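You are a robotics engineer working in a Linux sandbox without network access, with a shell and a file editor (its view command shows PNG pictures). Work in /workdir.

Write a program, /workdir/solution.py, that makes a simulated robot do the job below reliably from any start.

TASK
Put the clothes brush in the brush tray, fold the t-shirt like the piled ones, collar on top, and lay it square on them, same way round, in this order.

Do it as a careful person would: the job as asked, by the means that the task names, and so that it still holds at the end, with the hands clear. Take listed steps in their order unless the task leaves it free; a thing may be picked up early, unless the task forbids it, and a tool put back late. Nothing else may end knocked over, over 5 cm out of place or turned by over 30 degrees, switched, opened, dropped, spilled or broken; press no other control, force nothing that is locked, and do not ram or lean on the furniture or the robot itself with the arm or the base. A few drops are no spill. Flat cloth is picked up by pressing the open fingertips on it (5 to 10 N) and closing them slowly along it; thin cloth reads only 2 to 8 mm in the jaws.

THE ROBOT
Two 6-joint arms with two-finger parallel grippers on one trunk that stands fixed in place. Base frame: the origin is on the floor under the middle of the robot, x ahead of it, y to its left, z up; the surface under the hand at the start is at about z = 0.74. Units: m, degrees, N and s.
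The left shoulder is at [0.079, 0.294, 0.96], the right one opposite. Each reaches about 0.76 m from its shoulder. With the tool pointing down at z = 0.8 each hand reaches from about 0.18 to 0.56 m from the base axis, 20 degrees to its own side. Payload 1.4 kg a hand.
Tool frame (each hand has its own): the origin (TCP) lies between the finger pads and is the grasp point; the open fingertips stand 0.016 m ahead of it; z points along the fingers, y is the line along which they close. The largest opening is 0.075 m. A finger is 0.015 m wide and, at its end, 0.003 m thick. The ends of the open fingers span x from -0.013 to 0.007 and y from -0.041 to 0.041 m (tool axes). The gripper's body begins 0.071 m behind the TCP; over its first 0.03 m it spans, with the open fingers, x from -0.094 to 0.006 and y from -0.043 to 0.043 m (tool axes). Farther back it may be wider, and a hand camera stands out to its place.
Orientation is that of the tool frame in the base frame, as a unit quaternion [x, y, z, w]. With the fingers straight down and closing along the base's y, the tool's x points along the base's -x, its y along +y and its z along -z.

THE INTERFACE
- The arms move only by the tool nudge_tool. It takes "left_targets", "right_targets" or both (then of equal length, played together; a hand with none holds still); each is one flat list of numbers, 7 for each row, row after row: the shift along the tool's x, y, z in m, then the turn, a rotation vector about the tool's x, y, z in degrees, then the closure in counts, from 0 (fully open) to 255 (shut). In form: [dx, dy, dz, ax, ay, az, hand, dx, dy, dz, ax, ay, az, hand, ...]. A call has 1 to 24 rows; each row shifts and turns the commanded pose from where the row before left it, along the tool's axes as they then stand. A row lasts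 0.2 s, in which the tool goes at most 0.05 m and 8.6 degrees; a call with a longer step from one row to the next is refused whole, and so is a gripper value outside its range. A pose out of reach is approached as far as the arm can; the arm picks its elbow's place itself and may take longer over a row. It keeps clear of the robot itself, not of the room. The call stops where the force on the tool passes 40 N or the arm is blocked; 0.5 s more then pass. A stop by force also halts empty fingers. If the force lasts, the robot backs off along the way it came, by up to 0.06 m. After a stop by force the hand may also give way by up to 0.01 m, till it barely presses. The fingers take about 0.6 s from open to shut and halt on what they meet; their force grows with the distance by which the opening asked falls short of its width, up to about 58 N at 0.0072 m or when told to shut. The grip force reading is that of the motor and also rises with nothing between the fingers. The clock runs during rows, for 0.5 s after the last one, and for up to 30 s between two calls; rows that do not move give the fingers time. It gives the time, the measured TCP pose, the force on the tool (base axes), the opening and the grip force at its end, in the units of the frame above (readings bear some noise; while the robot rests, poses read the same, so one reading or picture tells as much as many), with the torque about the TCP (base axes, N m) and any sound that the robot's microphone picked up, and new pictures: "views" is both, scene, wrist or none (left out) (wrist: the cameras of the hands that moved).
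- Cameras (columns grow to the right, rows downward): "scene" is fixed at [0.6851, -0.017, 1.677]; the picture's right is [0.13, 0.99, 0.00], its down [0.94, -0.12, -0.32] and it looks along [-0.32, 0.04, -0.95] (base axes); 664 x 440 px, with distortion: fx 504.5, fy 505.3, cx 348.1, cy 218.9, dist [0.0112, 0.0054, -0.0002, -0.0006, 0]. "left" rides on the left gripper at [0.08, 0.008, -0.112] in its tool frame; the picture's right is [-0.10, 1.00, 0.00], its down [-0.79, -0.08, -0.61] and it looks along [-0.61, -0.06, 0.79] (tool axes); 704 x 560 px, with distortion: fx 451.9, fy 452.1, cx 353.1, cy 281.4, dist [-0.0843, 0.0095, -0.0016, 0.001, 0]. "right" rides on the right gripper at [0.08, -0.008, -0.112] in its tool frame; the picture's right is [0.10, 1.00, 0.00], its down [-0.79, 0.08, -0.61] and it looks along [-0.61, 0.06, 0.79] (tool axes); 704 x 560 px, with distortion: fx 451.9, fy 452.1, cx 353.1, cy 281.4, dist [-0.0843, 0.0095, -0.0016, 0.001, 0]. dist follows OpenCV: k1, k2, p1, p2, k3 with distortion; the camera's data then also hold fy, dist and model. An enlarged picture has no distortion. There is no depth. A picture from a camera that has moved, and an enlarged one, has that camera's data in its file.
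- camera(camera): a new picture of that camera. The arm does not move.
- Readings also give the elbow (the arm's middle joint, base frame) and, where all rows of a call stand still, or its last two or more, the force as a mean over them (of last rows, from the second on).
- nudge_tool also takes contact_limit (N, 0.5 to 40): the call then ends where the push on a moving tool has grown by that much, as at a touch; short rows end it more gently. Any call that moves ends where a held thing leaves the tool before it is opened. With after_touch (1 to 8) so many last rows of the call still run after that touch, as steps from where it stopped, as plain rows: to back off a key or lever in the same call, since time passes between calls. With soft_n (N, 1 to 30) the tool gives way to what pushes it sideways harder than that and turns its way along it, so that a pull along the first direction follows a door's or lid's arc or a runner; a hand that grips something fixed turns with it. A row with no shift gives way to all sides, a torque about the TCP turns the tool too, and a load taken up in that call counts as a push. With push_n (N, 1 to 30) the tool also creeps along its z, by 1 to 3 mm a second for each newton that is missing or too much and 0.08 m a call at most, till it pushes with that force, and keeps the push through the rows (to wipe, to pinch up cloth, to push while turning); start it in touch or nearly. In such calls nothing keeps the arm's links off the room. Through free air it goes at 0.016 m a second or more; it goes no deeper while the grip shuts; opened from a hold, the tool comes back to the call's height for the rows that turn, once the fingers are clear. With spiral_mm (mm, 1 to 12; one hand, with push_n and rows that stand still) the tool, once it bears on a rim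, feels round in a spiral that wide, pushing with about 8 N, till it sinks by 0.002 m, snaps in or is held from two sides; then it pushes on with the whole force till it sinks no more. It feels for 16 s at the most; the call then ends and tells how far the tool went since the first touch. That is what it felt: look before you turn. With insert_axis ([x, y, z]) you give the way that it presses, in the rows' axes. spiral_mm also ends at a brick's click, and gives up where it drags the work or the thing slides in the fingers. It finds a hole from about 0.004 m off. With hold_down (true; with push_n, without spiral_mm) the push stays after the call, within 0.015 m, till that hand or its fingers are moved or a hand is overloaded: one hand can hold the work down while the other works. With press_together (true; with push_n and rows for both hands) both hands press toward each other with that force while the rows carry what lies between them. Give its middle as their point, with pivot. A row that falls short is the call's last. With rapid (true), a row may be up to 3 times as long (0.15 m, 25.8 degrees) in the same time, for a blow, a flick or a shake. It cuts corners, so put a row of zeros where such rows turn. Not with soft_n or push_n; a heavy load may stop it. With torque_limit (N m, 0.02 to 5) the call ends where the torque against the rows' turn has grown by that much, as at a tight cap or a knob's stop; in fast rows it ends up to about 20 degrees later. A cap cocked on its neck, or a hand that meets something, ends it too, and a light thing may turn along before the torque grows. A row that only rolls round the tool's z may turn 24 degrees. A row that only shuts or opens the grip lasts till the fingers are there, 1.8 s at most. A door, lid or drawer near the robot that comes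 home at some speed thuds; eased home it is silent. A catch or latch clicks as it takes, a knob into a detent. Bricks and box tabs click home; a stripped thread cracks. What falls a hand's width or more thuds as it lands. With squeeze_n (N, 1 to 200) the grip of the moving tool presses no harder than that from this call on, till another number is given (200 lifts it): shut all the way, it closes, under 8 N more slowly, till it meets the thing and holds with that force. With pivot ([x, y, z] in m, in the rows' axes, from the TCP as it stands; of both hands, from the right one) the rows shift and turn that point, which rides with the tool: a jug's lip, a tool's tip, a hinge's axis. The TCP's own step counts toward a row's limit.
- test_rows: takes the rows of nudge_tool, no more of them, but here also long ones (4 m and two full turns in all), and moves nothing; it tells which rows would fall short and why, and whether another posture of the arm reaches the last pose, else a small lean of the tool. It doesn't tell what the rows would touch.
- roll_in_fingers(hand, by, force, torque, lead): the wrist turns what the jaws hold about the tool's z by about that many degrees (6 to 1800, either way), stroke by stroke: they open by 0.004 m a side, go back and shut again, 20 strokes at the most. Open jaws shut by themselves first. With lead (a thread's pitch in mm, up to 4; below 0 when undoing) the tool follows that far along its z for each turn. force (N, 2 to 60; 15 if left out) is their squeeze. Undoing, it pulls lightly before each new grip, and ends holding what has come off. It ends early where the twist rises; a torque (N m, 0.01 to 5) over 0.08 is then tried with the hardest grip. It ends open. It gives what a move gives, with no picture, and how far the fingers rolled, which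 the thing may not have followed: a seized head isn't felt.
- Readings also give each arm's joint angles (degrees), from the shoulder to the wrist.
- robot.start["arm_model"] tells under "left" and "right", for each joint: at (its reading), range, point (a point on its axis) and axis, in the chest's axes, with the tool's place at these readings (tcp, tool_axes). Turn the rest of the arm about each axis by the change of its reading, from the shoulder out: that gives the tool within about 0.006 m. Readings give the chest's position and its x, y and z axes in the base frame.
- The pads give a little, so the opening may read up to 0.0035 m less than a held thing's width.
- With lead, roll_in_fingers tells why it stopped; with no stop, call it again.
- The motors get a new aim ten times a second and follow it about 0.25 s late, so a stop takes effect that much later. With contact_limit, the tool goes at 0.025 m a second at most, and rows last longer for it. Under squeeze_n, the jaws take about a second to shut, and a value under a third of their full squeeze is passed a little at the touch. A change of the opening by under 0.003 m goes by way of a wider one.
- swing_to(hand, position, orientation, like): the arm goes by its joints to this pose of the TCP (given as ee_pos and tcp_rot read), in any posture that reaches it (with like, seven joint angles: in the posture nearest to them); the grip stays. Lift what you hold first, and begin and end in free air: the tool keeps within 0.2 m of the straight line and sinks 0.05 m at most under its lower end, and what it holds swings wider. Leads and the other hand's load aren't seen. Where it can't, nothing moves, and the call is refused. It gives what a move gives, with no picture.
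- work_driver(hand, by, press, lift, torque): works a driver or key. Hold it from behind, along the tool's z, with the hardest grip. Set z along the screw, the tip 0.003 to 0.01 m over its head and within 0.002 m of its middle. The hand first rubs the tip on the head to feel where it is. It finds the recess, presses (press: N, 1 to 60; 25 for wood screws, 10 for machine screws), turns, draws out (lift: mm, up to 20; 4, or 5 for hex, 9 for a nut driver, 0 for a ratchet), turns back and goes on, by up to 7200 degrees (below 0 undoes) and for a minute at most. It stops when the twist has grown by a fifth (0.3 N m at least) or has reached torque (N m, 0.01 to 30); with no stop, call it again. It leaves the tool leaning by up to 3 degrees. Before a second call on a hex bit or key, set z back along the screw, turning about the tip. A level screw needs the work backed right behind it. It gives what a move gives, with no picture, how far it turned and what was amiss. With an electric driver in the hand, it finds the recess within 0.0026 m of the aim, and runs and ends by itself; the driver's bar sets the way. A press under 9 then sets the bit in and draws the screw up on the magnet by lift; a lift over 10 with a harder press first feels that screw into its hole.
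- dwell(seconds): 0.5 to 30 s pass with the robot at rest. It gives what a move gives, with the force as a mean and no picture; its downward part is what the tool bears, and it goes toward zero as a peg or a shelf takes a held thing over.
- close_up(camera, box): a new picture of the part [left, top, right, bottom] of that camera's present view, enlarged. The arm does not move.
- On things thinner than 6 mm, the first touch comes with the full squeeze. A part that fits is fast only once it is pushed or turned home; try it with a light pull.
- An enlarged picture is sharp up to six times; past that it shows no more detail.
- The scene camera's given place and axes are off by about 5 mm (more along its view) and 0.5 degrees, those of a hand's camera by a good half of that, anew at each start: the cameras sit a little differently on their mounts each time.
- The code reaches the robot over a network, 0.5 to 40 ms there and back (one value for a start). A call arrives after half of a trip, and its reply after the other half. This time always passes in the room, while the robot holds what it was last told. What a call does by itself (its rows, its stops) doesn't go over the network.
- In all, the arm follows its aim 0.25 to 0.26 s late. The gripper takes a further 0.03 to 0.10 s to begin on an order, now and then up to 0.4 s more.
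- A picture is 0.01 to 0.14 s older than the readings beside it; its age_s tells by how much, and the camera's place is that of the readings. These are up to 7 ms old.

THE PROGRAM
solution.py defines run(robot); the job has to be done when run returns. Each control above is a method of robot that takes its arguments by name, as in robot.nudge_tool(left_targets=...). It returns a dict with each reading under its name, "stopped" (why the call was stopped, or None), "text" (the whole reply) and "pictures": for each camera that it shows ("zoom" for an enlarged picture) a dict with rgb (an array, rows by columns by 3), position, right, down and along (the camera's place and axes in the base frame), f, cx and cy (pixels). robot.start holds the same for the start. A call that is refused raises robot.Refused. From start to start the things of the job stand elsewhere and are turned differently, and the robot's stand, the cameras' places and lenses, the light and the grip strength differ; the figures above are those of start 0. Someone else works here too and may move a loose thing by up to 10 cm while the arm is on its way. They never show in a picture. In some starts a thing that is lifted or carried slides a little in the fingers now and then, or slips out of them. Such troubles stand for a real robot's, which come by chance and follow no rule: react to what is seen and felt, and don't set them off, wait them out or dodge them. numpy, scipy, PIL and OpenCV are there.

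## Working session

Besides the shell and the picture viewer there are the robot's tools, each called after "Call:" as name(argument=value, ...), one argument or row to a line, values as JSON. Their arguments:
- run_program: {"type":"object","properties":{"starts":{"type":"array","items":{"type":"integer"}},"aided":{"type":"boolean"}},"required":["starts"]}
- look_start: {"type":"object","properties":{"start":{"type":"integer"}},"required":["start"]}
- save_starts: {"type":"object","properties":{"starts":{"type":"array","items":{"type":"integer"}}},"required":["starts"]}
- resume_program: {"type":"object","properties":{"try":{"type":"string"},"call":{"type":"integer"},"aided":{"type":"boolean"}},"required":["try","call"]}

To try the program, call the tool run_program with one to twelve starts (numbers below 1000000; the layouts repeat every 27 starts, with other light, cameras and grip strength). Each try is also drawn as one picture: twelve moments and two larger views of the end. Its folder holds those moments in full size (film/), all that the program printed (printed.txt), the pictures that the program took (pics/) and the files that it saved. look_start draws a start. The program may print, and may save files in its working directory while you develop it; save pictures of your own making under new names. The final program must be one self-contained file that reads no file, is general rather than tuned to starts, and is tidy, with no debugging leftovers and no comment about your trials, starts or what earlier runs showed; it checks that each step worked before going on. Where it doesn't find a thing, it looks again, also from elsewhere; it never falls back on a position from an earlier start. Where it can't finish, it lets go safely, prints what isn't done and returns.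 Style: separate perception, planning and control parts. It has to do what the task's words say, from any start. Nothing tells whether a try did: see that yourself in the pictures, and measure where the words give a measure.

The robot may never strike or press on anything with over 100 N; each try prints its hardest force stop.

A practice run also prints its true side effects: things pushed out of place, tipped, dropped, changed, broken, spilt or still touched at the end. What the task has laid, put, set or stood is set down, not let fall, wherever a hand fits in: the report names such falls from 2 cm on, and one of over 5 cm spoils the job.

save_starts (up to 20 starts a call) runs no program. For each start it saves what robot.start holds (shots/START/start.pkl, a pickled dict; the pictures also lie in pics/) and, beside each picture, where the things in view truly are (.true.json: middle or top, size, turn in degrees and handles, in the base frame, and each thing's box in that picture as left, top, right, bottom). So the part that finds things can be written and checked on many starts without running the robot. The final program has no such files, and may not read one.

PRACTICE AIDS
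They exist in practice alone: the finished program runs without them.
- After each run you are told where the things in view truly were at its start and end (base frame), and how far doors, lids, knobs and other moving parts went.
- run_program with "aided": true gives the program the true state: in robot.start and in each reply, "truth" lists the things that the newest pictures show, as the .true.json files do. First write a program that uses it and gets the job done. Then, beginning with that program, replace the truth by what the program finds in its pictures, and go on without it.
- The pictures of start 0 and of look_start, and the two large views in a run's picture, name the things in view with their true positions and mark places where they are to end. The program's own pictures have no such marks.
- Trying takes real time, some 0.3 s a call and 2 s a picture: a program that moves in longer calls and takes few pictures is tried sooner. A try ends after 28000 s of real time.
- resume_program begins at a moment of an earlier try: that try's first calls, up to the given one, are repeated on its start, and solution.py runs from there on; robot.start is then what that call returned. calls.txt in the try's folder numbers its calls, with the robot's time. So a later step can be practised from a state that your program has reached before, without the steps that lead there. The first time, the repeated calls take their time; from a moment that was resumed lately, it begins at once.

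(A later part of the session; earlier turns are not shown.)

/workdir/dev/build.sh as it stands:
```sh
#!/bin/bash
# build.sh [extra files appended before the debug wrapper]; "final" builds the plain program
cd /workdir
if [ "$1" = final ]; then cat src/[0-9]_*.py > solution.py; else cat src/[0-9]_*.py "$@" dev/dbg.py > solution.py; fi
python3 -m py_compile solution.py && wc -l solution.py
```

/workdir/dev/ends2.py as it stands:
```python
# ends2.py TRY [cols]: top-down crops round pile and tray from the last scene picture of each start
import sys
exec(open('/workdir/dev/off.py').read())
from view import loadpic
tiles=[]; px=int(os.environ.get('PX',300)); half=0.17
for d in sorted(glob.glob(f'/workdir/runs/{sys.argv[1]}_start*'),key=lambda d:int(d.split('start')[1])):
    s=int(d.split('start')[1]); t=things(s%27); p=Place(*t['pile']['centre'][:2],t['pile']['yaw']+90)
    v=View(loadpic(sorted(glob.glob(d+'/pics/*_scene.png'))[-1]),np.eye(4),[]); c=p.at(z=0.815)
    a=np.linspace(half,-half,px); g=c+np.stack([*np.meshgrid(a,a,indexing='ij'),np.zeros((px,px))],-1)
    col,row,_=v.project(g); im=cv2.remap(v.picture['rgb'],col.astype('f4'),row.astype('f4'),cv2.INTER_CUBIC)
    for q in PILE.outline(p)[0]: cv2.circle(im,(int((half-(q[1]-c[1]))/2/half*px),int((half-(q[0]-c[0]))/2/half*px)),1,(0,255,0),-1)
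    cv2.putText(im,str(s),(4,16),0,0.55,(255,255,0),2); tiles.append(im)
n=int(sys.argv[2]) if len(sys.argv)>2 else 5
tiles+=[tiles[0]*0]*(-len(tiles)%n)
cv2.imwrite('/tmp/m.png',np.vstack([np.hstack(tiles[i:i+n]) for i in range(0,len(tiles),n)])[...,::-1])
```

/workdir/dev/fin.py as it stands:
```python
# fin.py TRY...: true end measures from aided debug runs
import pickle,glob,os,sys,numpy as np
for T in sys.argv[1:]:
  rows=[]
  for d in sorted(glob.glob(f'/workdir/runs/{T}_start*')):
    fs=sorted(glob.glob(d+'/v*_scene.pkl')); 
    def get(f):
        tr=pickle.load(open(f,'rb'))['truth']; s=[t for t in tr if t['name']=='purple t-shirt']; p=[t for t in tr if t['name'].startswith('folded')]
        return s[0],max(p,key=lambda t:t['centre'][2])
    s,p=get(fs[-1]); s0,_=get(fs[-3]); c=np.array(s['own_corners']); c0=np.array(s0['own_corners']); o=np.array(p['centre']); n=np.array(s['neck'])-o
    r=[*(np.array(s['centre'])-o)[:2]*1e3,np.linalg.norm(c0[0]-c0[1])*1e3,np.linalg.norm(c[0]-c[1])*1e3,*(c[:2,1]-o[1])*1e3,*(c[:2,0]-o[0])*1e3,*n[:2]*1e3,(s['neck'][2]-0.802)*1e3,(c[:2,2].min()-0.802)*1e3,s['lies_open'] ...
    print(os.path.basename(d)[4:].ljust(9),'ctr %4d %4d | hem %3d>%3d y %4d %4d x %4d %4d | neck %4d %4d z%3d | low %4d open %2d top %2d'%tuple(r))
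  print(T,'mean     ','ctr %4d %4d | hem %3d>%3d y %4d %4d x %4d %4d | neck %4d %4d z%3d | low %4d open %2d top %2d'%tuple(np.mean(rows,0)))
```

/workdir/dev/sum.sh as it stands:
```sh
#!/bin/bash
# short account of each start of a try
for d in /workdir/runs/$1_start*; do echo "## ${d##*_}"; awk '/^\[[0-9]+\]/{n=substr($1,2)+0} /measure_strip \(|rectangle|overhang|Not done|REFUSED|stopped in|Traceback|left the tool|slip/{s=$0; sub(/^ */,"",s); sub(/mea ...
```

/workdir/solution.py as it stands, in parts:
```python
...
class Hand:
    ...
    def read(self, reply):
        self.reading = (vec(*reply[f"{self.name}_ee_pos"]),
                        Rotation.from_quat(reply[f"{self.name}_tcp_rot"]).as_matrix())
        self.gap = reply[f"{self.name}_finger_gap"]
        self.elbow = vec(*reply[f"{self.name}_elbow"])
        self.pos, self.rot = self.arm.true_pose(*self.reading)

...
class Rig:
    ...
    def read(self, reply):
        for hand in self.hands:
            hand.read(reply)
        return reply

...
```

```bash
cd /workdir; dev/build.sh final; python3 dev/fin.py 048; V=1 python3 dev/over.py 048; for s in 133 136 130 131 138 121; do echo "## $s"; grep -E "measure_strip \(" runs/048_start$s/log.txt | cut -c21-130 | uniq; awk '/===== fold_hem/{p=1} p&&/sharpen (left|right)/{match($0,/moved.*, hold/); printf "%s %s | ",$2,substr($0,RSTART,RLENGTH-6)}' runs/048_start$s/log.txt; echo; dev/sum.sh 048 2>/dev/null | awk -v s="## $s" '$0==s{p=1;next} /^##/{p=0} p&&/pinch/{printf "%s; ",$0}'; echo; done; PX=380 python3 dev/ends2.py 048 6
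```

```text
1279 solution.py
start121  ctr    5   -5 | hem 138>208 y   97 -109 x  110   86 | neck  121  -10 z -1 | low   -1 open 28 top 34
start130  ctr   -8   -5 | hem 111>130 y   72  -57 x   78   74 | neck  113   -6 z  2 | low    2 open 27 top 36
start131  ctr  -16   -1 | hem  88>128 y   38  -89 x  104  119 | neck   93   11 z 15 | low    9 open 27 top 35
start133  ctr    1   13 | hem  93>124 y   71  -50 x   85  111 | neck  118   -5 z  1 | low    5 open 25 top 39
start136  ctr    0  -10 | hem 137>176 y   65 -110 x  109  103 | neck  120  -17 z  1 | low   -2 open 28 top 36
start138  ctr    6   15 | hem 130>145 y   80  -59 x   91  131 | neck  125    6 z -1 | low    2 open 28 top 33
048 mean      ctr   -2    1 | hem 116>152 y   70  -79 x   96  104 | neck  115   -3 z  2 | low    2 open 27 top 36
121 far 136 near 120 left 124 right 131 width 255 at fold 204 at collar 255
133 far 129 near 120 left 122 right 102 width 225 at fold 210 at collar 222
136 far 129 near 126 left 107 right 121 width 229 at fold 204 at collar 228
138 far 140 near 119 left 129 right 103 width 233 at fold 210 at collar 232
048 4 mean far 134 near 121 left 121 right 114 width 235 at fold 207 at collar 234
048 4 max  far 140 near 126 left 129 right 131 width 255 at fold 210 at collar 255
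## 133
(0.266 0.188 -1.0) L [105, 145, 148, 101, 88, 96, 100] R [95, 95, 97, 96, 94, 95, 94]
(0.268 0.188 -1.0) L [98, 95, 96, 91, 90, 94, 99] R [93, 93, 95, 97, 95, 94, 95]
left moved 4 mm, aside -1 | right moved -3 mm, aside 15 | left moved -0 mm, aside -0 | right moved -4 mm, aside -3 | 

## 136
(0.216 0.187 0.0) L [127, 157, 142, 109, 97, 103, 100] R [103, 103, 106, 103, 100, 100, 100]
(0.274 0.185 0.0) L [122, 158, 143, 110, 101, 104, 101] R [102, 102, 105, 102, 102, 99, 102]
(0.275 0.185 0.0) L [105, 105, 108, 105, 102, 102, 102] R [102, 102, 105, 102, 102, 102, 102]
left moved 5 mm, aside 14 | right moved 13 mm, aside 8 | left moved 1 mm, aside 17 | right moved -2 mm, aside 11 | 

## 130
(0.210 0.255 -0.6) L [123, 153, 132, 97, 92, 93, 94] R [101, 104, 104, 103, 96, 92, 91]
(0.261 0.255 -0.6) L [129, 156, 138, 103, 96, 94, 92] R [92, 95, 98, 97, 96, 97, 97]
(0.259 0.257 -0.6) L [118, 118, 118, 107, 99, 94, 90] R [85, 91, 93, 96, 95, 97, 99]
(0.221 0.276 -0.6) L [86, 86, 86, 87, 88, 95, 96] R [118, 117, 117, 113, 103, 96, 89]
(0.264 0.275 -0.6) L [97, 97, 95, 95, 94, 98, 99] R [109, 109, 108, 105, 100, 93, 89]
left moved 4 mm, aside 20 | right moved 10 mm, aside -2 | left moved -2 mm, aside 12 | right moved -13 mm, aside -0 | 

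## 131
(0.215 0.123 -0.6) L [121, 160, 142, 104, 96, 97, 98] R [104, 103, 106, 105, 101, 97, 93]
(0.276 0.120 -0.6) L [117, 154, 136, 101, 99, 100, 104] R [110, 109, 109, 105, 101, 94, 90]
(0.271 0.127 -0.6) L [83, 86, 90, 91, 95, 99, 100] R [123, 123, 119, 116, 109, 98, 94]
(0.268 0.125 -0.6) L [83, 86, 90, 91, 95, 99, 103] R [105, 105, 107, 107, 105, 98, 91]
left moved 8 mm, aside -1 | right moved 5 mm, aside 11 | left moved 3 mm, aside 5 | right moved 4 mm, aside 8 | 

## 138
(0.208 0.253 -0.6) L [98, 95, 96, 94, 92, 96, 97] R [105, 105, 104, 104, 102, 95, 91]
(0.278 0.248 -0.6) L [98, 98, 96, 97, 98, 99, 100] R [102, 102, 104, 104, 99, 92, 88]
left moved 13 mm, aside 9 | right moved 1 mm, aside 18 | left moved -2 mm, aside 9 | right moved -0 mm, aside -4 | 

## 121
(0.221 0.148 0.0) L [111, 156, 138, 99, 93, 99, 102] R [108, 108, 108, 105, 102, 96, 90]
(0.264 0.147 0.0) L [111, 153, 144, 102, 96, 99, 102] R [101, 101, 101, 101, 98, 95, 92]
(0.265 0.149 0.0) L [97, 109, 97, 94, 94, 97, 100] R [100, 100, 103, 103, 100, 97, 91]
left moved 2 mm, aside 14 | right moved 11 mm, aside -0 | left moved 6 mm, aside 8 | right moved -2 mm, aside -9 | 
```

View /tmp/m.png

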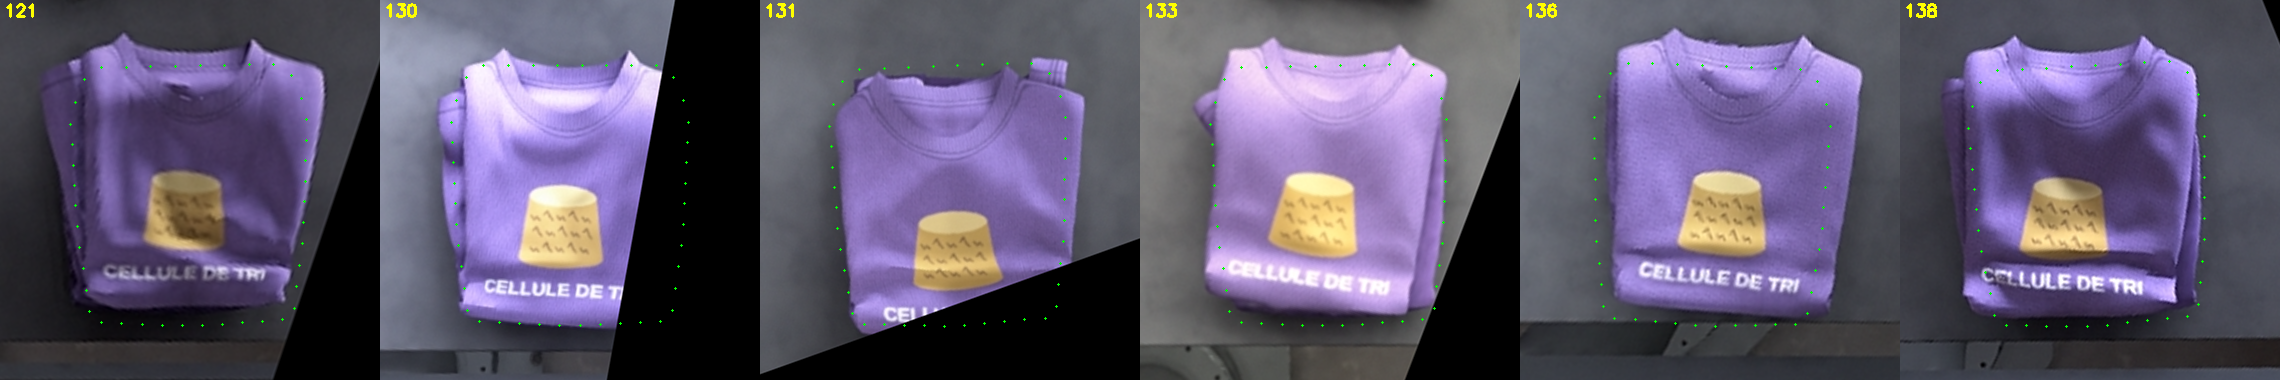

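```bash
cd /workdir && dev/build.sh final && wc -l solution.py && python3 -c "import ast;ast.parse(open('solution.py').read())" && grep -n "truth\|open(\|imwrite" solution.py | head; cp solution.py /tmp/solution_049.py
```

```text
1279 solution.py
1279 solution.py
```

```bash
cd /workdir && cat solution.py | sed -n 1,520p
```

```text
"""Put the clothes brush in its tray, fold the t-shirt and lay it on the pile.

The shirt lies face down with its collar away from the robot. Its sides are
folded in by the cuffs and its hem is folded up to the collar. The packet is
then spun half round on the table and turned over onto the pile, so that it
ends face up with the collar at the far side, like the piled ones.

Lengths are in metres and angles in degrees, in the robot's base frame.
"""
import contextlib
import functools
import itertools
from collections import namedtuple

import cv2
import numpy as np
from scipy import ndimage
from scipy.optimize import least_squares
from scipy.spatial.transform import Rotation

TABLE = 0.74
BRUSH_SIZE = (0.12, 0.042)
BRUSH_TOP = 0.779
TRAY_SIZE = (0.19, 0.10)
TRAY_TOP = 0.765
PILE_TOP = 0.802
# Left halves of outlines, as (distance towards the collar, distance to the left):
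# a piled shirt's from its middle, the flat shirt's from the middle of its hem.
PILE_HALF = [(-0.122, 0.0), (-0.117, 0.09), (-0.04, 0.101), (0.07, 0.106), (0.111, 0.088),
             (0.111, 0.0)]
SHIRT_HALF = [(0.0, 0.0), (0.0, 0.182), (0.295, 0.183), (0.28, 0.222), (0.385, 0.28),
              (0.458, 0.158), (0.488, 0.07), (0.503, 0.057), (0.486, 0.0)]
CUFF = (0.34, 0.255)    # the middle of the left cuff
CUFF_SLANT = 30         # between a cuff's edge and the shirt's length
HALF_WIDTH = 0.097      # to fold the shirt to; it widens to that of the piled ones when lifted

CARRY = 0.045           # lifted by this much, the brush just clears the rim of the tray
FULL_GAP = 0.075
CLOTH_GAP = 0.001       # shut jaws read more than this with cloth between them
BRUSH_GAP = 0.025       # and more than this with the brush
PRESS = 6               # newtons on cloth that is being pinched
TIP = 0.016             # the fingertips stand this far ahead of the TCP
# How far a hand (three wrist joints, TCP) and the scene camera (turn, shift) tend to be off.
HAND_SPREADS = [3, 2, 3, 0.005, 0.005, 0.005]
SCENE_SPREADS = [0.4, 0.4, 0.4, 0.004, 0.004, 0.009]


class Failed(Exception):
    """A step could not be done."""


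# ---------------------------------------------------------------- geometry

def vec(*values):
    return np.array(values, float)


UP = vec(0, 0, 1)
FLAT = vec(1, 1, 0)


def unit(v):
    return v / np.linalg.norm(v, axis=-1, keepdims=True)


def towards(heading):
    return vec(np.cos(np.radians(heading)), np.sin(np.radians(heading)), 0)


def heading_of(v):
    return np.degrees(np.arctan2(v[1], v[0]))


def wrapped(angle, period=360):
    return (angle + period / 2) % period - period / 2


def at_height(point, z):
    return vec(point[0], point[1], z)


def corners(xs, ys, zs):
    return np.array(list(itertools.product(xs, ys, zs)), float)


def turn_about(axis, angle):
    return Rotation.from_rotvec(unit(axis) * angle, degrees=True).as_matrix()


def rigid(turn, pivot, shift=0.0):
    """The 4x4 motion that turns by a rotation vector about `pivot` and then shifts."""
    motion = np.eye(4)
    motion[:3, :3] = Rotation.from_rotvec(turn, degrees=True).as_matrix()
    motion[:3, 3] = pivot - motion[:3, :3] @ pivot + shift
    return motion


def moved(motion, points):
    return points @ motion[:3, :3].T + motion[:3, 3]


def turn_between(first, second):
    """Rotation vector from one orientation to another, in the first one's axes."""
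    return Rotation.from_matrix(first.T @ second).as_rotvec(degrees=True)


def between(first, second, share):
    """The orientation that lies this share of the way from one to another."""
    turn = Rotation.from_rotvec(share * turn_between(first, second), degrees=True)
    return first @ turn.as_matrix()


def tool(yaw, lean=0.0, side=0.0):
    """Fingers down and closing across `yaw`; `lean` points them along it, `side` to its left."""
    turn = Rotation.from_euler("ZXY", [yaw, side, -lean], degrees=True)
    return turn.as_matrix() @ np.diag([-1.0, 1.0, -1.0])


class Place(namedtuple("Place", "x y heading")):
    """Where a thing lies on the table."""

    def at(self, ahead=0.0, left=0.0, z=TABLE):
        return vec(self.x, self.y, z) + ahead * self.ahead + left * self.left

    def local(self, points):
        """How far ahead and how far to the left the points are."""
        return (points - self.at()) @ self.ahead, (points - self.at()) @ self.left

    def shifted(self, shift):
        return Place(self.x + shift[0], self.y + shift[1], self.heading)

    def distance(self, other):
        return np.hypot(self.x - other.x, self.y - other.y)

    @property
    def ahead(self):
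        return towards(self.heading)

    @property
    def left(self):
        return towards(self.heading + 90)


# -------------------------------------------------------------- perception

def ramp(values, zero, one):
    return np.clip((values - zero) / (one - zero), 0, 1)


class View:
    """One picture, as maps of how much each pixel looks like cloth, wood or the tray."""

    def __init__(self, picture, correction, obstacles):
        self.picture = picture
        self.correct(correction)
        rgb = cv2.GaussianBlur(picture["rgb"].astype(np.float32), (0, 0), 0.8)
        red, green, blue = cv2.split(rgb)
        level = (red + green + blue) / 3 + 10
        purple = (red + blue) / 2 - green
        # Cloth pales in the sun, in the end to white; the table stays darker than that.
        plain, full = np.minimum(0.05 * level, 10), np.minimum(0.23 * level, 128 - green / 2)
        cloth = ramp(purple, plain, np.maximum(full, 2 * plain)) + ramp(red, 238, 250)
        # Wood is warmer than what lies round it, by day or by lamplight, unless its varnish glares.
        pale, deep = (ramp((red - blue) / level, cast, cast + 0.25) for cast in (0, 0.2))
        glare = 0.7 * ramp(purple / level, 0.09, 0.04) * ramp(red, 140, 180)
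        self.maps = dict(cloth=np.minimum(cloth, 1), pale=pale, deep=deep,
                         varnish=np.maximum(pale, glare),
                         light=np.where(purple > 0.158 * level, np.nan, 4 * np.log(level)))
        for points in obstacles:
            self.hide(points)

    def hide(self, points):
        """Leave out what the convex hull of these points covers."""
        column, row, ahead = self.project(points)
        if ahead.sum() > 2:
            hull = cv2.convexHull(np.int32([column[ahead], row[ahead]]).T)
            for image in self.maps.values():
                cv2.fillConvexPoly(image, hull, np.nan)
        return self

    def correct(self, motion):
        """Take the camera to be this motion away from its given place."""
        axes = np.array([self.picture[name] for name in ("right", "down", "along")])
        self.eye = moved(motion, np.array(self.picture["position"]))
        self.axes = axes @ motion[:3, :3].T

    def project(self, points):
        """Column and row of each point, and whether it lies in front of the camera."""
        camera = self.picture
        local = np.float32(points - self.eye) @ np.float32(self.axes.T)
        depth = np.maximum(local[..., 2], 1e-3)
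        x, y = local[..., 0] / depth, local[..., 1] / depth
        ahead = x * x + y * y < 4
        r2 = np.minimum(x * x + y * y, 4)
        k1, k2, p1, p2, k3 = np.float32(camera.get("dist", np.zeros(5)))
        gain = 1 + r2 * (k1 + r2 * (k2 + r2 * k3))
        x, y = (x * gain + 2 * p1 * x * y + p2 * (r2 + 2 * x * x),
                y * gain + 2 * p2 * x * y + p1 * (r2 + 2 * y * y))
        return (x * camera["f"] + camera["cx"],
                y * camera.get("fy", camera["f"]) + camera["cy"], ahead)

    def sample(self, look, points):
        """The map `look` at these points; NaN where they cannot be seen."""
        image = self.maps[look]
        column, row, ahead = self.project(points)
        seen = (ahead & (column >= 0) & (row >= 0)
                & (column < image.shape[1] - 1) & (row < image.shape[0] - 1))
        values = image[np.int32(np.where(seen, row + 0.5, 0)),
                       np.int32(np.where(seen, column + 0.5, 0))]
        return np.where(seen, values, np.nan)

    def shows_cloth(self, spot):
        steps = np.linspace(-0.01, 0.01, 5)
        return mean_seen(self.sample("cloth", spot + corners(steps, steps, [0])), 0) > 0.7


def mean_seen(values, axis, share=0.0):
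    """Mean of the values seen, scaled down where less than `share` of them are."""
    count = np.isfinite(values).sum(axis)
    return np.nansum(values, axis) / np.maximum(count, max(share * values.shape[axis], 1))


def find_edges(view, points, inward, span):
    """How far along `inward` the cloth begins, from each of the points; NaN where unseen."""
    pitch, width = 0.001, 6
    steps = np.arange(-span - width * pitch, span + width * pitch, pitch)
    cloth = view.sample("cloth", points[:, None] + steps[:, None] * inward[..., None, :])
    means = np.lib.stride_tricks.sliding_window_view(cloth, width, axis=1).mean(-1)
    rise = np.nan_to_num(means[:, width:] - means[:, :-width])
    offsets = steps[rise.argmax(1) + width] - pitch / 2
    return np.where(rise.max(1) > 0.4, offsets, np.nan)


def edge_shift(view, point, inward, span=0.035):
    """The way from `point` to the edge of cloth that is expected there; zero if none is seen."""
    along = np.linspace(-0.016, 0.016, 9)[:, None] * np.cross(UP, inward)
    offsets = find_edges(view, point + along, inward, span)
    return inward * (np.nanmedian(offsets) if np.isfinite(offsets).sum() > 2 else 0.0)


class Shape:
    """An upright thing, known by its outline (clockwise from above), height and looks."""

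    def __init__(self, corners, heights, looks, spacing, contrast, depths=(1,)):
        self.depths = depths
        self.bottom, self.top = heights
        self.looks, self.contrast = looks, contrast
        points, normals = [], []
        for start, end in itertools.pairwise(np.array(corners)):
            count = max(1, round(np.linalg.norm(end - start) / spacing))
            along = unit(end - start)
            points += [start + (end - start) * (k + 0.5) / count for k in range(count)]
            normals += [(-along[1], along[0])] * count
        self.points = np.array(points) @ [1, 1j]
        self.normals = np.array(normals) @ [1, 1j]

    @classmethod
    def box(cls, size, *rest):
        signs = np.array([(-1, -1), (-1, 1), (1, 1), (1, -1), (-1, -1)])
        return cls(signs * size / 2, *rest)

    def outline(self, place):
        """Points of the outline at `place`, and the inward direction at each."""
        points = np.array([place.at(p.real, p.imag, self.top) for p in self.points])
        return points, np.array([-n.real * place.ahead - n.imag * place.left for n in self.normals])

    def score(self, view, places, margin):
        """For each place, how much more a look shows just inside the silhouette than outside."""
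        turn = np.exp(1j * np.radians(places[:, 2:]))
        points = places[:, :1] + 1j * places[:, 1:2] + turn * self.points
        normals = turn * self.normals
        eye = complex(*view.eye[:2])
        z = np.where(((eye - points) * normals.conj()).real > 0, self.bottom, self.top)

        def sample(look, offset):
            spots = points + offset * normals
            return view.sample(look, np.stack([spots.real, spots.imag, z], -1))

        def contrast(look):
            inside = np.fmax.reduce([sample(look, -share * margin) for share in self.depths])
            return mean_seen(np.clip(inside - sample(look, margin), -1, 1), 1, share=0.7)

        return np.max([contrast(look) for look in self.looks], axis=0)

    def fit(self, view, near, span, swing):
        """The best place within `span` and `swing` of the place `near`, and its score."""
        best, step, turn = np.array(near, float), 0.012, min(swing, 10.0)
        shifts = np.arange(-span, span + 1e-6, step)
        turns = np.arange(-swing, swing + 1e-6, turn)
        for margin in (0.012, 0.007, 0.004, 0.003):
            places = best + np.stack(np.meshgrid(shifts, shifts, turns), -1).reshape(-1, 3)
            scores = np.concatenate([self.score(view, part, margin)
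                                     for part in np.array_split(places, len(places) // 2000 + 1)])
            best = places[scores.argmax()]
            step, turn = step / 2.5, turn / 2.5
            shifts, turns = np.arange(-3, 4) * step, np.arange(-3, 4) * turn
        return Place(*best), self.score(view, best[None], 0.007)[0]

    def find(self, view, near, span, swing):
        """That best place; None if the fit is poor."""
        place, score = self.fit(view, near, span, swing)
        return place if score > self.contrast else None

    def follow(self, view, place):
        """`place`, unless the view, which may be partly hidden, shows the thing elsewhere."""
        elsewhere, score = self.fit(view, place, 0.132, 40)
        return elsewhere if score > max(0.5, self.fit(view, place, 0.012, 4)[1] + 0.25) else place


def mirrored(half):
    return half + [(ahead, -left) for ahead, left in half[-2::-1]]


LYING = (TABLE, TABLE + 0.003)
SHIRT = Shape(mirrored(SHIRT_HALF), LYING, ["cloth"], 0.012, 0.5)
SHIRT_LEFT = Shape([(0.0, -0.08)] + SHIRT_HALF[1:], LYING, ["cloth"], 0.015, 0.4)
PILE = Shape(mirrored(PILE_HALF), (TABLE + 0.012, PILE_TOP - 0.007), ["cloth"], 0.02, 0.6)
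WOOD = ["pale", "deep", "varnish"]
BRUSH = Shape.box(BRUSH_SIZE, (BRUSH_TOP - 0.018, BRUSH_TOP), WOOD, 0.012, 0.45)
TRAY = Shape.box(TRAY_SIZE, (TABLE + 0.01, TRAY_TOP), ["light"], 0.018, 0.72, (0.2, 0.6, 1, 2))


class Patch:
    """The piece of cloth round `centre`, whatever its shape, as points that fill it.

    Later views fill in what earlier ones do not show; `unseen` is where its rim stays unknown.
    """

    def __init__(self, views, centre):
        steps = np.arange(-0.36, 0.36, 0.003)
        grid = centre + np.stack(np.meshgrid(steps, steps, [0.0]), -1)[:, :, 0]
        cloth = np.full(grid.shape[:2], np.nan)
        for view in views:
            cloth = np.where(np.isnan(cloth), view.sample("cloth", grid), cloth)
        pieces, _ = ndimage.label(ndimage.binary_opening(cloth > 0.5, iterations=2))
        middle = pieces[(np.linalg.norm(grid - centre, axis=-1) < 0.1) & (pieces > 0)]
        largest = np.bincount(middle, minlength=2)[1:].argmax() + 1
        piece = ndimage.binary_fill_holes(pieces == largest)
        self.points = grid[piece] if middle.size else np.empty((0, 3))
        self.unseen = grid[ndimage.binary_dilation(piece) & ~piece & np.isnan(cloth)]

    def extent(self, origin, outward, width=0.008):
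        """How far the cloth reaches from `origin` along `outward`, within `width` of that line."""
        offsets = self.points - origin
        near = abs(offsets @ np.cross(UP, outward)) < width
        return (offsets[near] @ outward).max(initial=0.0)

    def rectangle(self, heading):
        """Place (heading near `heading`), length and width of the rectangle round the cloth."""
        (x, y), _, angle = cv2.minAreaRect(np.float32(self.points[:, :2]))
        place = Place(x, y, heading + wrapped(angle - heading, 90))
        return (place, *(np.ptp(offsets) for offsets in place.local(self.points)))


def overhang(view, pile):
    """How far cloth stands out beyond the pile at least: ahead, behind, to the left and right."""
    points = Patch([view], pile.at()).points
    rise = (PILE_TOP + 0.03 - TABLE) / (view.eye[2] - TABLE)
    beyond = []
    for spots in (points, points + rise * (view.eye - points)):
        aheads, lefts = pile.local(spots)
        beyond.append([aheads - 0.111, -0.122 - aheads, lefts - 0.106, -0.106 - lefts])
    return np.min(beyond, axis=0).max(axis=1, initial=0.0)


Shot = namedtuple("Shot", "view correction")    # correction: camera errors -> its motion


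def calibrate(shots, shirt, spreads):
    """The errors that make the flat shirt's outline agree best with all the shots.

    `spreads` tells how large each error is expected to be. None if no good fit is found.
    """
    spreads = np.concatenate([spreads, [0.02, 0.02, 2.0]])
    points, inward = SHIRT.outline(shirt)

    def shirt_motion(errors):
        return rigid(errors[-1] * UP, points.mean(0), vec(*errors[-3:-1], 0))

    def misses(scaled, sightings):
        errors = scaled * spreads
        back = np.linalg.inv(shirt_motion(errors))
        result = []
        for shot, seen, found, weights in sightings:
            motion = back @ shot.correction(errors)
            eye = moved(motion, np.array(shot.view.picture["position"]))
            rays = moved(motion, found) - eye
            hits = eye + rays * (SHIRT.top - eye[2]) / rays[:, 2:]
            result.append(((hits - points[seen]) * inward[seen]).sum(1) * weights)
        return np.concatenate(result)

    def costs(scaled, sightings):
        miss = misses(scaled, sightings)
        return np.concatenate([0.3 * np.sign(miss) * np.sqrt(np.log1p(miss ** 2)), scaled])

    scaled = np.zeros(len(spreads))
    for span in (0.05, 0.025, 0.012, 0.008):
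        errors, sightings = scaled * spreads, []
        expected = moved(shirt_motion(errors), points)
        for shot in shots:
            motion = shot.correction(errors)
            shot.view.correct(motion)
            offsets = find_edges(shot.view, expected, inward, span)
            seen = np.isfinite(offsets)
            found = (expected + offsets[:, None] * inward)[seen]
            slant = np.linalg.norm(found - shot.view.eye, axis=1) / (shot.view.eye[2] - TABLE)
            sightings.append((shot, seen, moved(np.linalg.inv(motion), found),
                              1 / (0.15 * span * slant)))
        scaled = least_squares(costs, scaled, args=(sightings,), max_nfev=15).x
    return (scaled * spreads)[:-3] if np.median(abs(misses(scaled, sightings))) < 1.5 else None


# ---------------------------------------------------------------- planning

class Arm:
    """Closed-form inverse kinematics of one arm, from the model the robot gives."""

    MARGINS = np.array([(5, 5, 36, 6, 5, 4), (5, 5, 5, 6, 5, 4)])   # free at each range's ends

    def __init__(self, model, chest):
        self.turning = [i for i, axis in enumerate(model["axis"]) if any(axis)]
        self.at, self.range, points, axes = (np.array(model[key], float)[self.turning]
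                                             for key in ("at", "range", "point", "axis"))
        self.errors = np.zeros(6)
        self.base, shoulder, elbow, knuckle, tilt, roll = points + chest
        tcp, rot = model["tcp"] + chest, np.array(model["tool_axes"]).T
        wrist = roll + axes[5] * ((tilt - roll) @ axes[5])
        out = unit((wrist - self.base) * FLAT)
        across = np.cross(UP, out)
        self.wrist = rot.T @ (wrist - tcp)
        self.shoulder = complex((shoulder - self.base) @ out, shoulder[2] - self.base[2])
        self.upper, self.fore, self.palm = (
            np.linalg.norm(np.cross(b - a, axis)) for a, b, axis in
            ((shoulder, elbow, across), (elbow, knuckle, across), (knuckle, wrist, axes[4])))
        self.signs = np.sign((axes * [UP, -across, -across, -across, out, rot[:, 2]]).sum(1))
        self.zero = self.at - self.signs * self.link_angles(tcp, rot)

    def link_angles(self, pos, rot):
        """Each link's angle to the one before it; the elbow is straight for a pose too far."""
        wrist = pos + rot @ self.wrist - self.base
        out = unit(wrist * FLAT)
        x, y, z = np.moveaxis((np.cross(UP, out)[..., None] * rot).sum(-2), -1, 0)
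        pitch = np.arctan2((rot[..., 2] * out).sum(-1), -rot[..., 2, 2])
        span = ((wrist * out).sum(-1) + 1j * wrist[..., 2] - self.shoulder
                + self.palm * 1j * np.exp(1j * pitch))
        cosine = (self.upper ** 2 + abs(span) ** 2 - self.fore ** 2) / (2 * self.upper * abs(span))
        upper = np.angle(span) + np.arccos(np.clip(cosine, -1, 1))
        fore = np.angle(span - self.upper * np.exp(1j * upper))
        return np.degrees(np.stack([np.arctan2(out[..., 1], out[..., 0]), upper, fore - upper,
                                    pitch - fore, np.arcsin(z.clip(-1, 1)), np.arctan2(x, y)], -1))

    def joints(self, pos, rot):
        return self.zero + self.signs * self.link_angles(pos, rot)

    def displacement(self, pos, rot, errors):
        """The motion from a read pose to the true one.

        `errors` holds how far the wrist's three joints are off, then how far the TCP is.
        """
        across = np.cross(UP, unit((pos + rot @ self.wrist - self.base) * FLAT))
        axes = np.array([across, unit(np.cross(across, rot[:, 2])), rot[:, 2]])
        return rigid(errors[:3] @ axes, pos, errors[3:])

    def true_pose(self, pos, rot):
        motion = self.displacement(pos, rot, self.errors)
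        return moved(motion, pos), motion[:3, :3] @ rot

    def command_for(self, pos, rot):
        """The pose to ask for so that the tool truly gets to this one."""
        motion = self.displacement(pos, rot, -self.errors)
        return moved(motion, pos), motion[:3, :3] @ rot

    def allows(self, joints):
        return np.all((joints > self.range[:, 0] + self.MARGINS[0])
                      & (joints < self.range[:, 1] - self.MARGINS[1]), axis=-1)

    def reaches(self, pos, rot):
        return self.allows(self.joints(*self.command_for(pos, rot)))

    def azimuth(self, pos):
        return heading_of(pos - self.base)

    def within_reach(self, pos, rot):
        """The orientation nearest to `rot` that the arm can take at `pos`."""
        if self.reaches(pos, rot):
            return rot
        turns, tilts = deviations()
        options = turns @ rot @ tilts
        motion = self.displacement(pos, rot, -self.errors)
        possible = self.allows(self.joints(moved(motion, pos), motion[:3, :3] @ options))
        if not possible.any():
            raise Failed(f"the place {np.round(pos, 2)} is out of reach")
        return options[possible.argmax()]


@functools.cache
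def deviations():
    """Turns about the vertical and tilts of the tool; those that spoil a grasp least come first."""
    angles = corners(range(-40, 41, 5), range(-60, 61, 3), range(-48, 49, 3))
    angles = angles[np.argsort(angles ** 2 @ (2, 1, 3))]
    return (Rotation.from_rotvec(angles[:, :1] * UP, degrees=True).as_matrix(),
            Rotation.from_euler("YX", angles[:, 1:], degrees=True).as_matrix())


Waypoint = namedtuple("Waypoint", "pos rot gap", defaults=(None, None, None))


def lookout(arm, spot):
    """A pose from which the hand's camera has a clear view of a spot on the table."""
    azimuth = arm.azimuth(spot)
    distance = np.linalg.norm((spot - arm.base) * FLAT)
    reach = np.clip(distance - 0.06, 0.26, 0.47)
    lean = np.degrees(np.arctan2(distance - reach + 0.08, 0.32)) - 22
    return at_height(arm.base + reach * towards(azimuth), 0.95), tool(azimuth, lean)


class Hold(namedtuple("Hold", "yaw lean side")):
    """How the hand stands to the brush, in the angles of `tool`."""

    @classmethod
```

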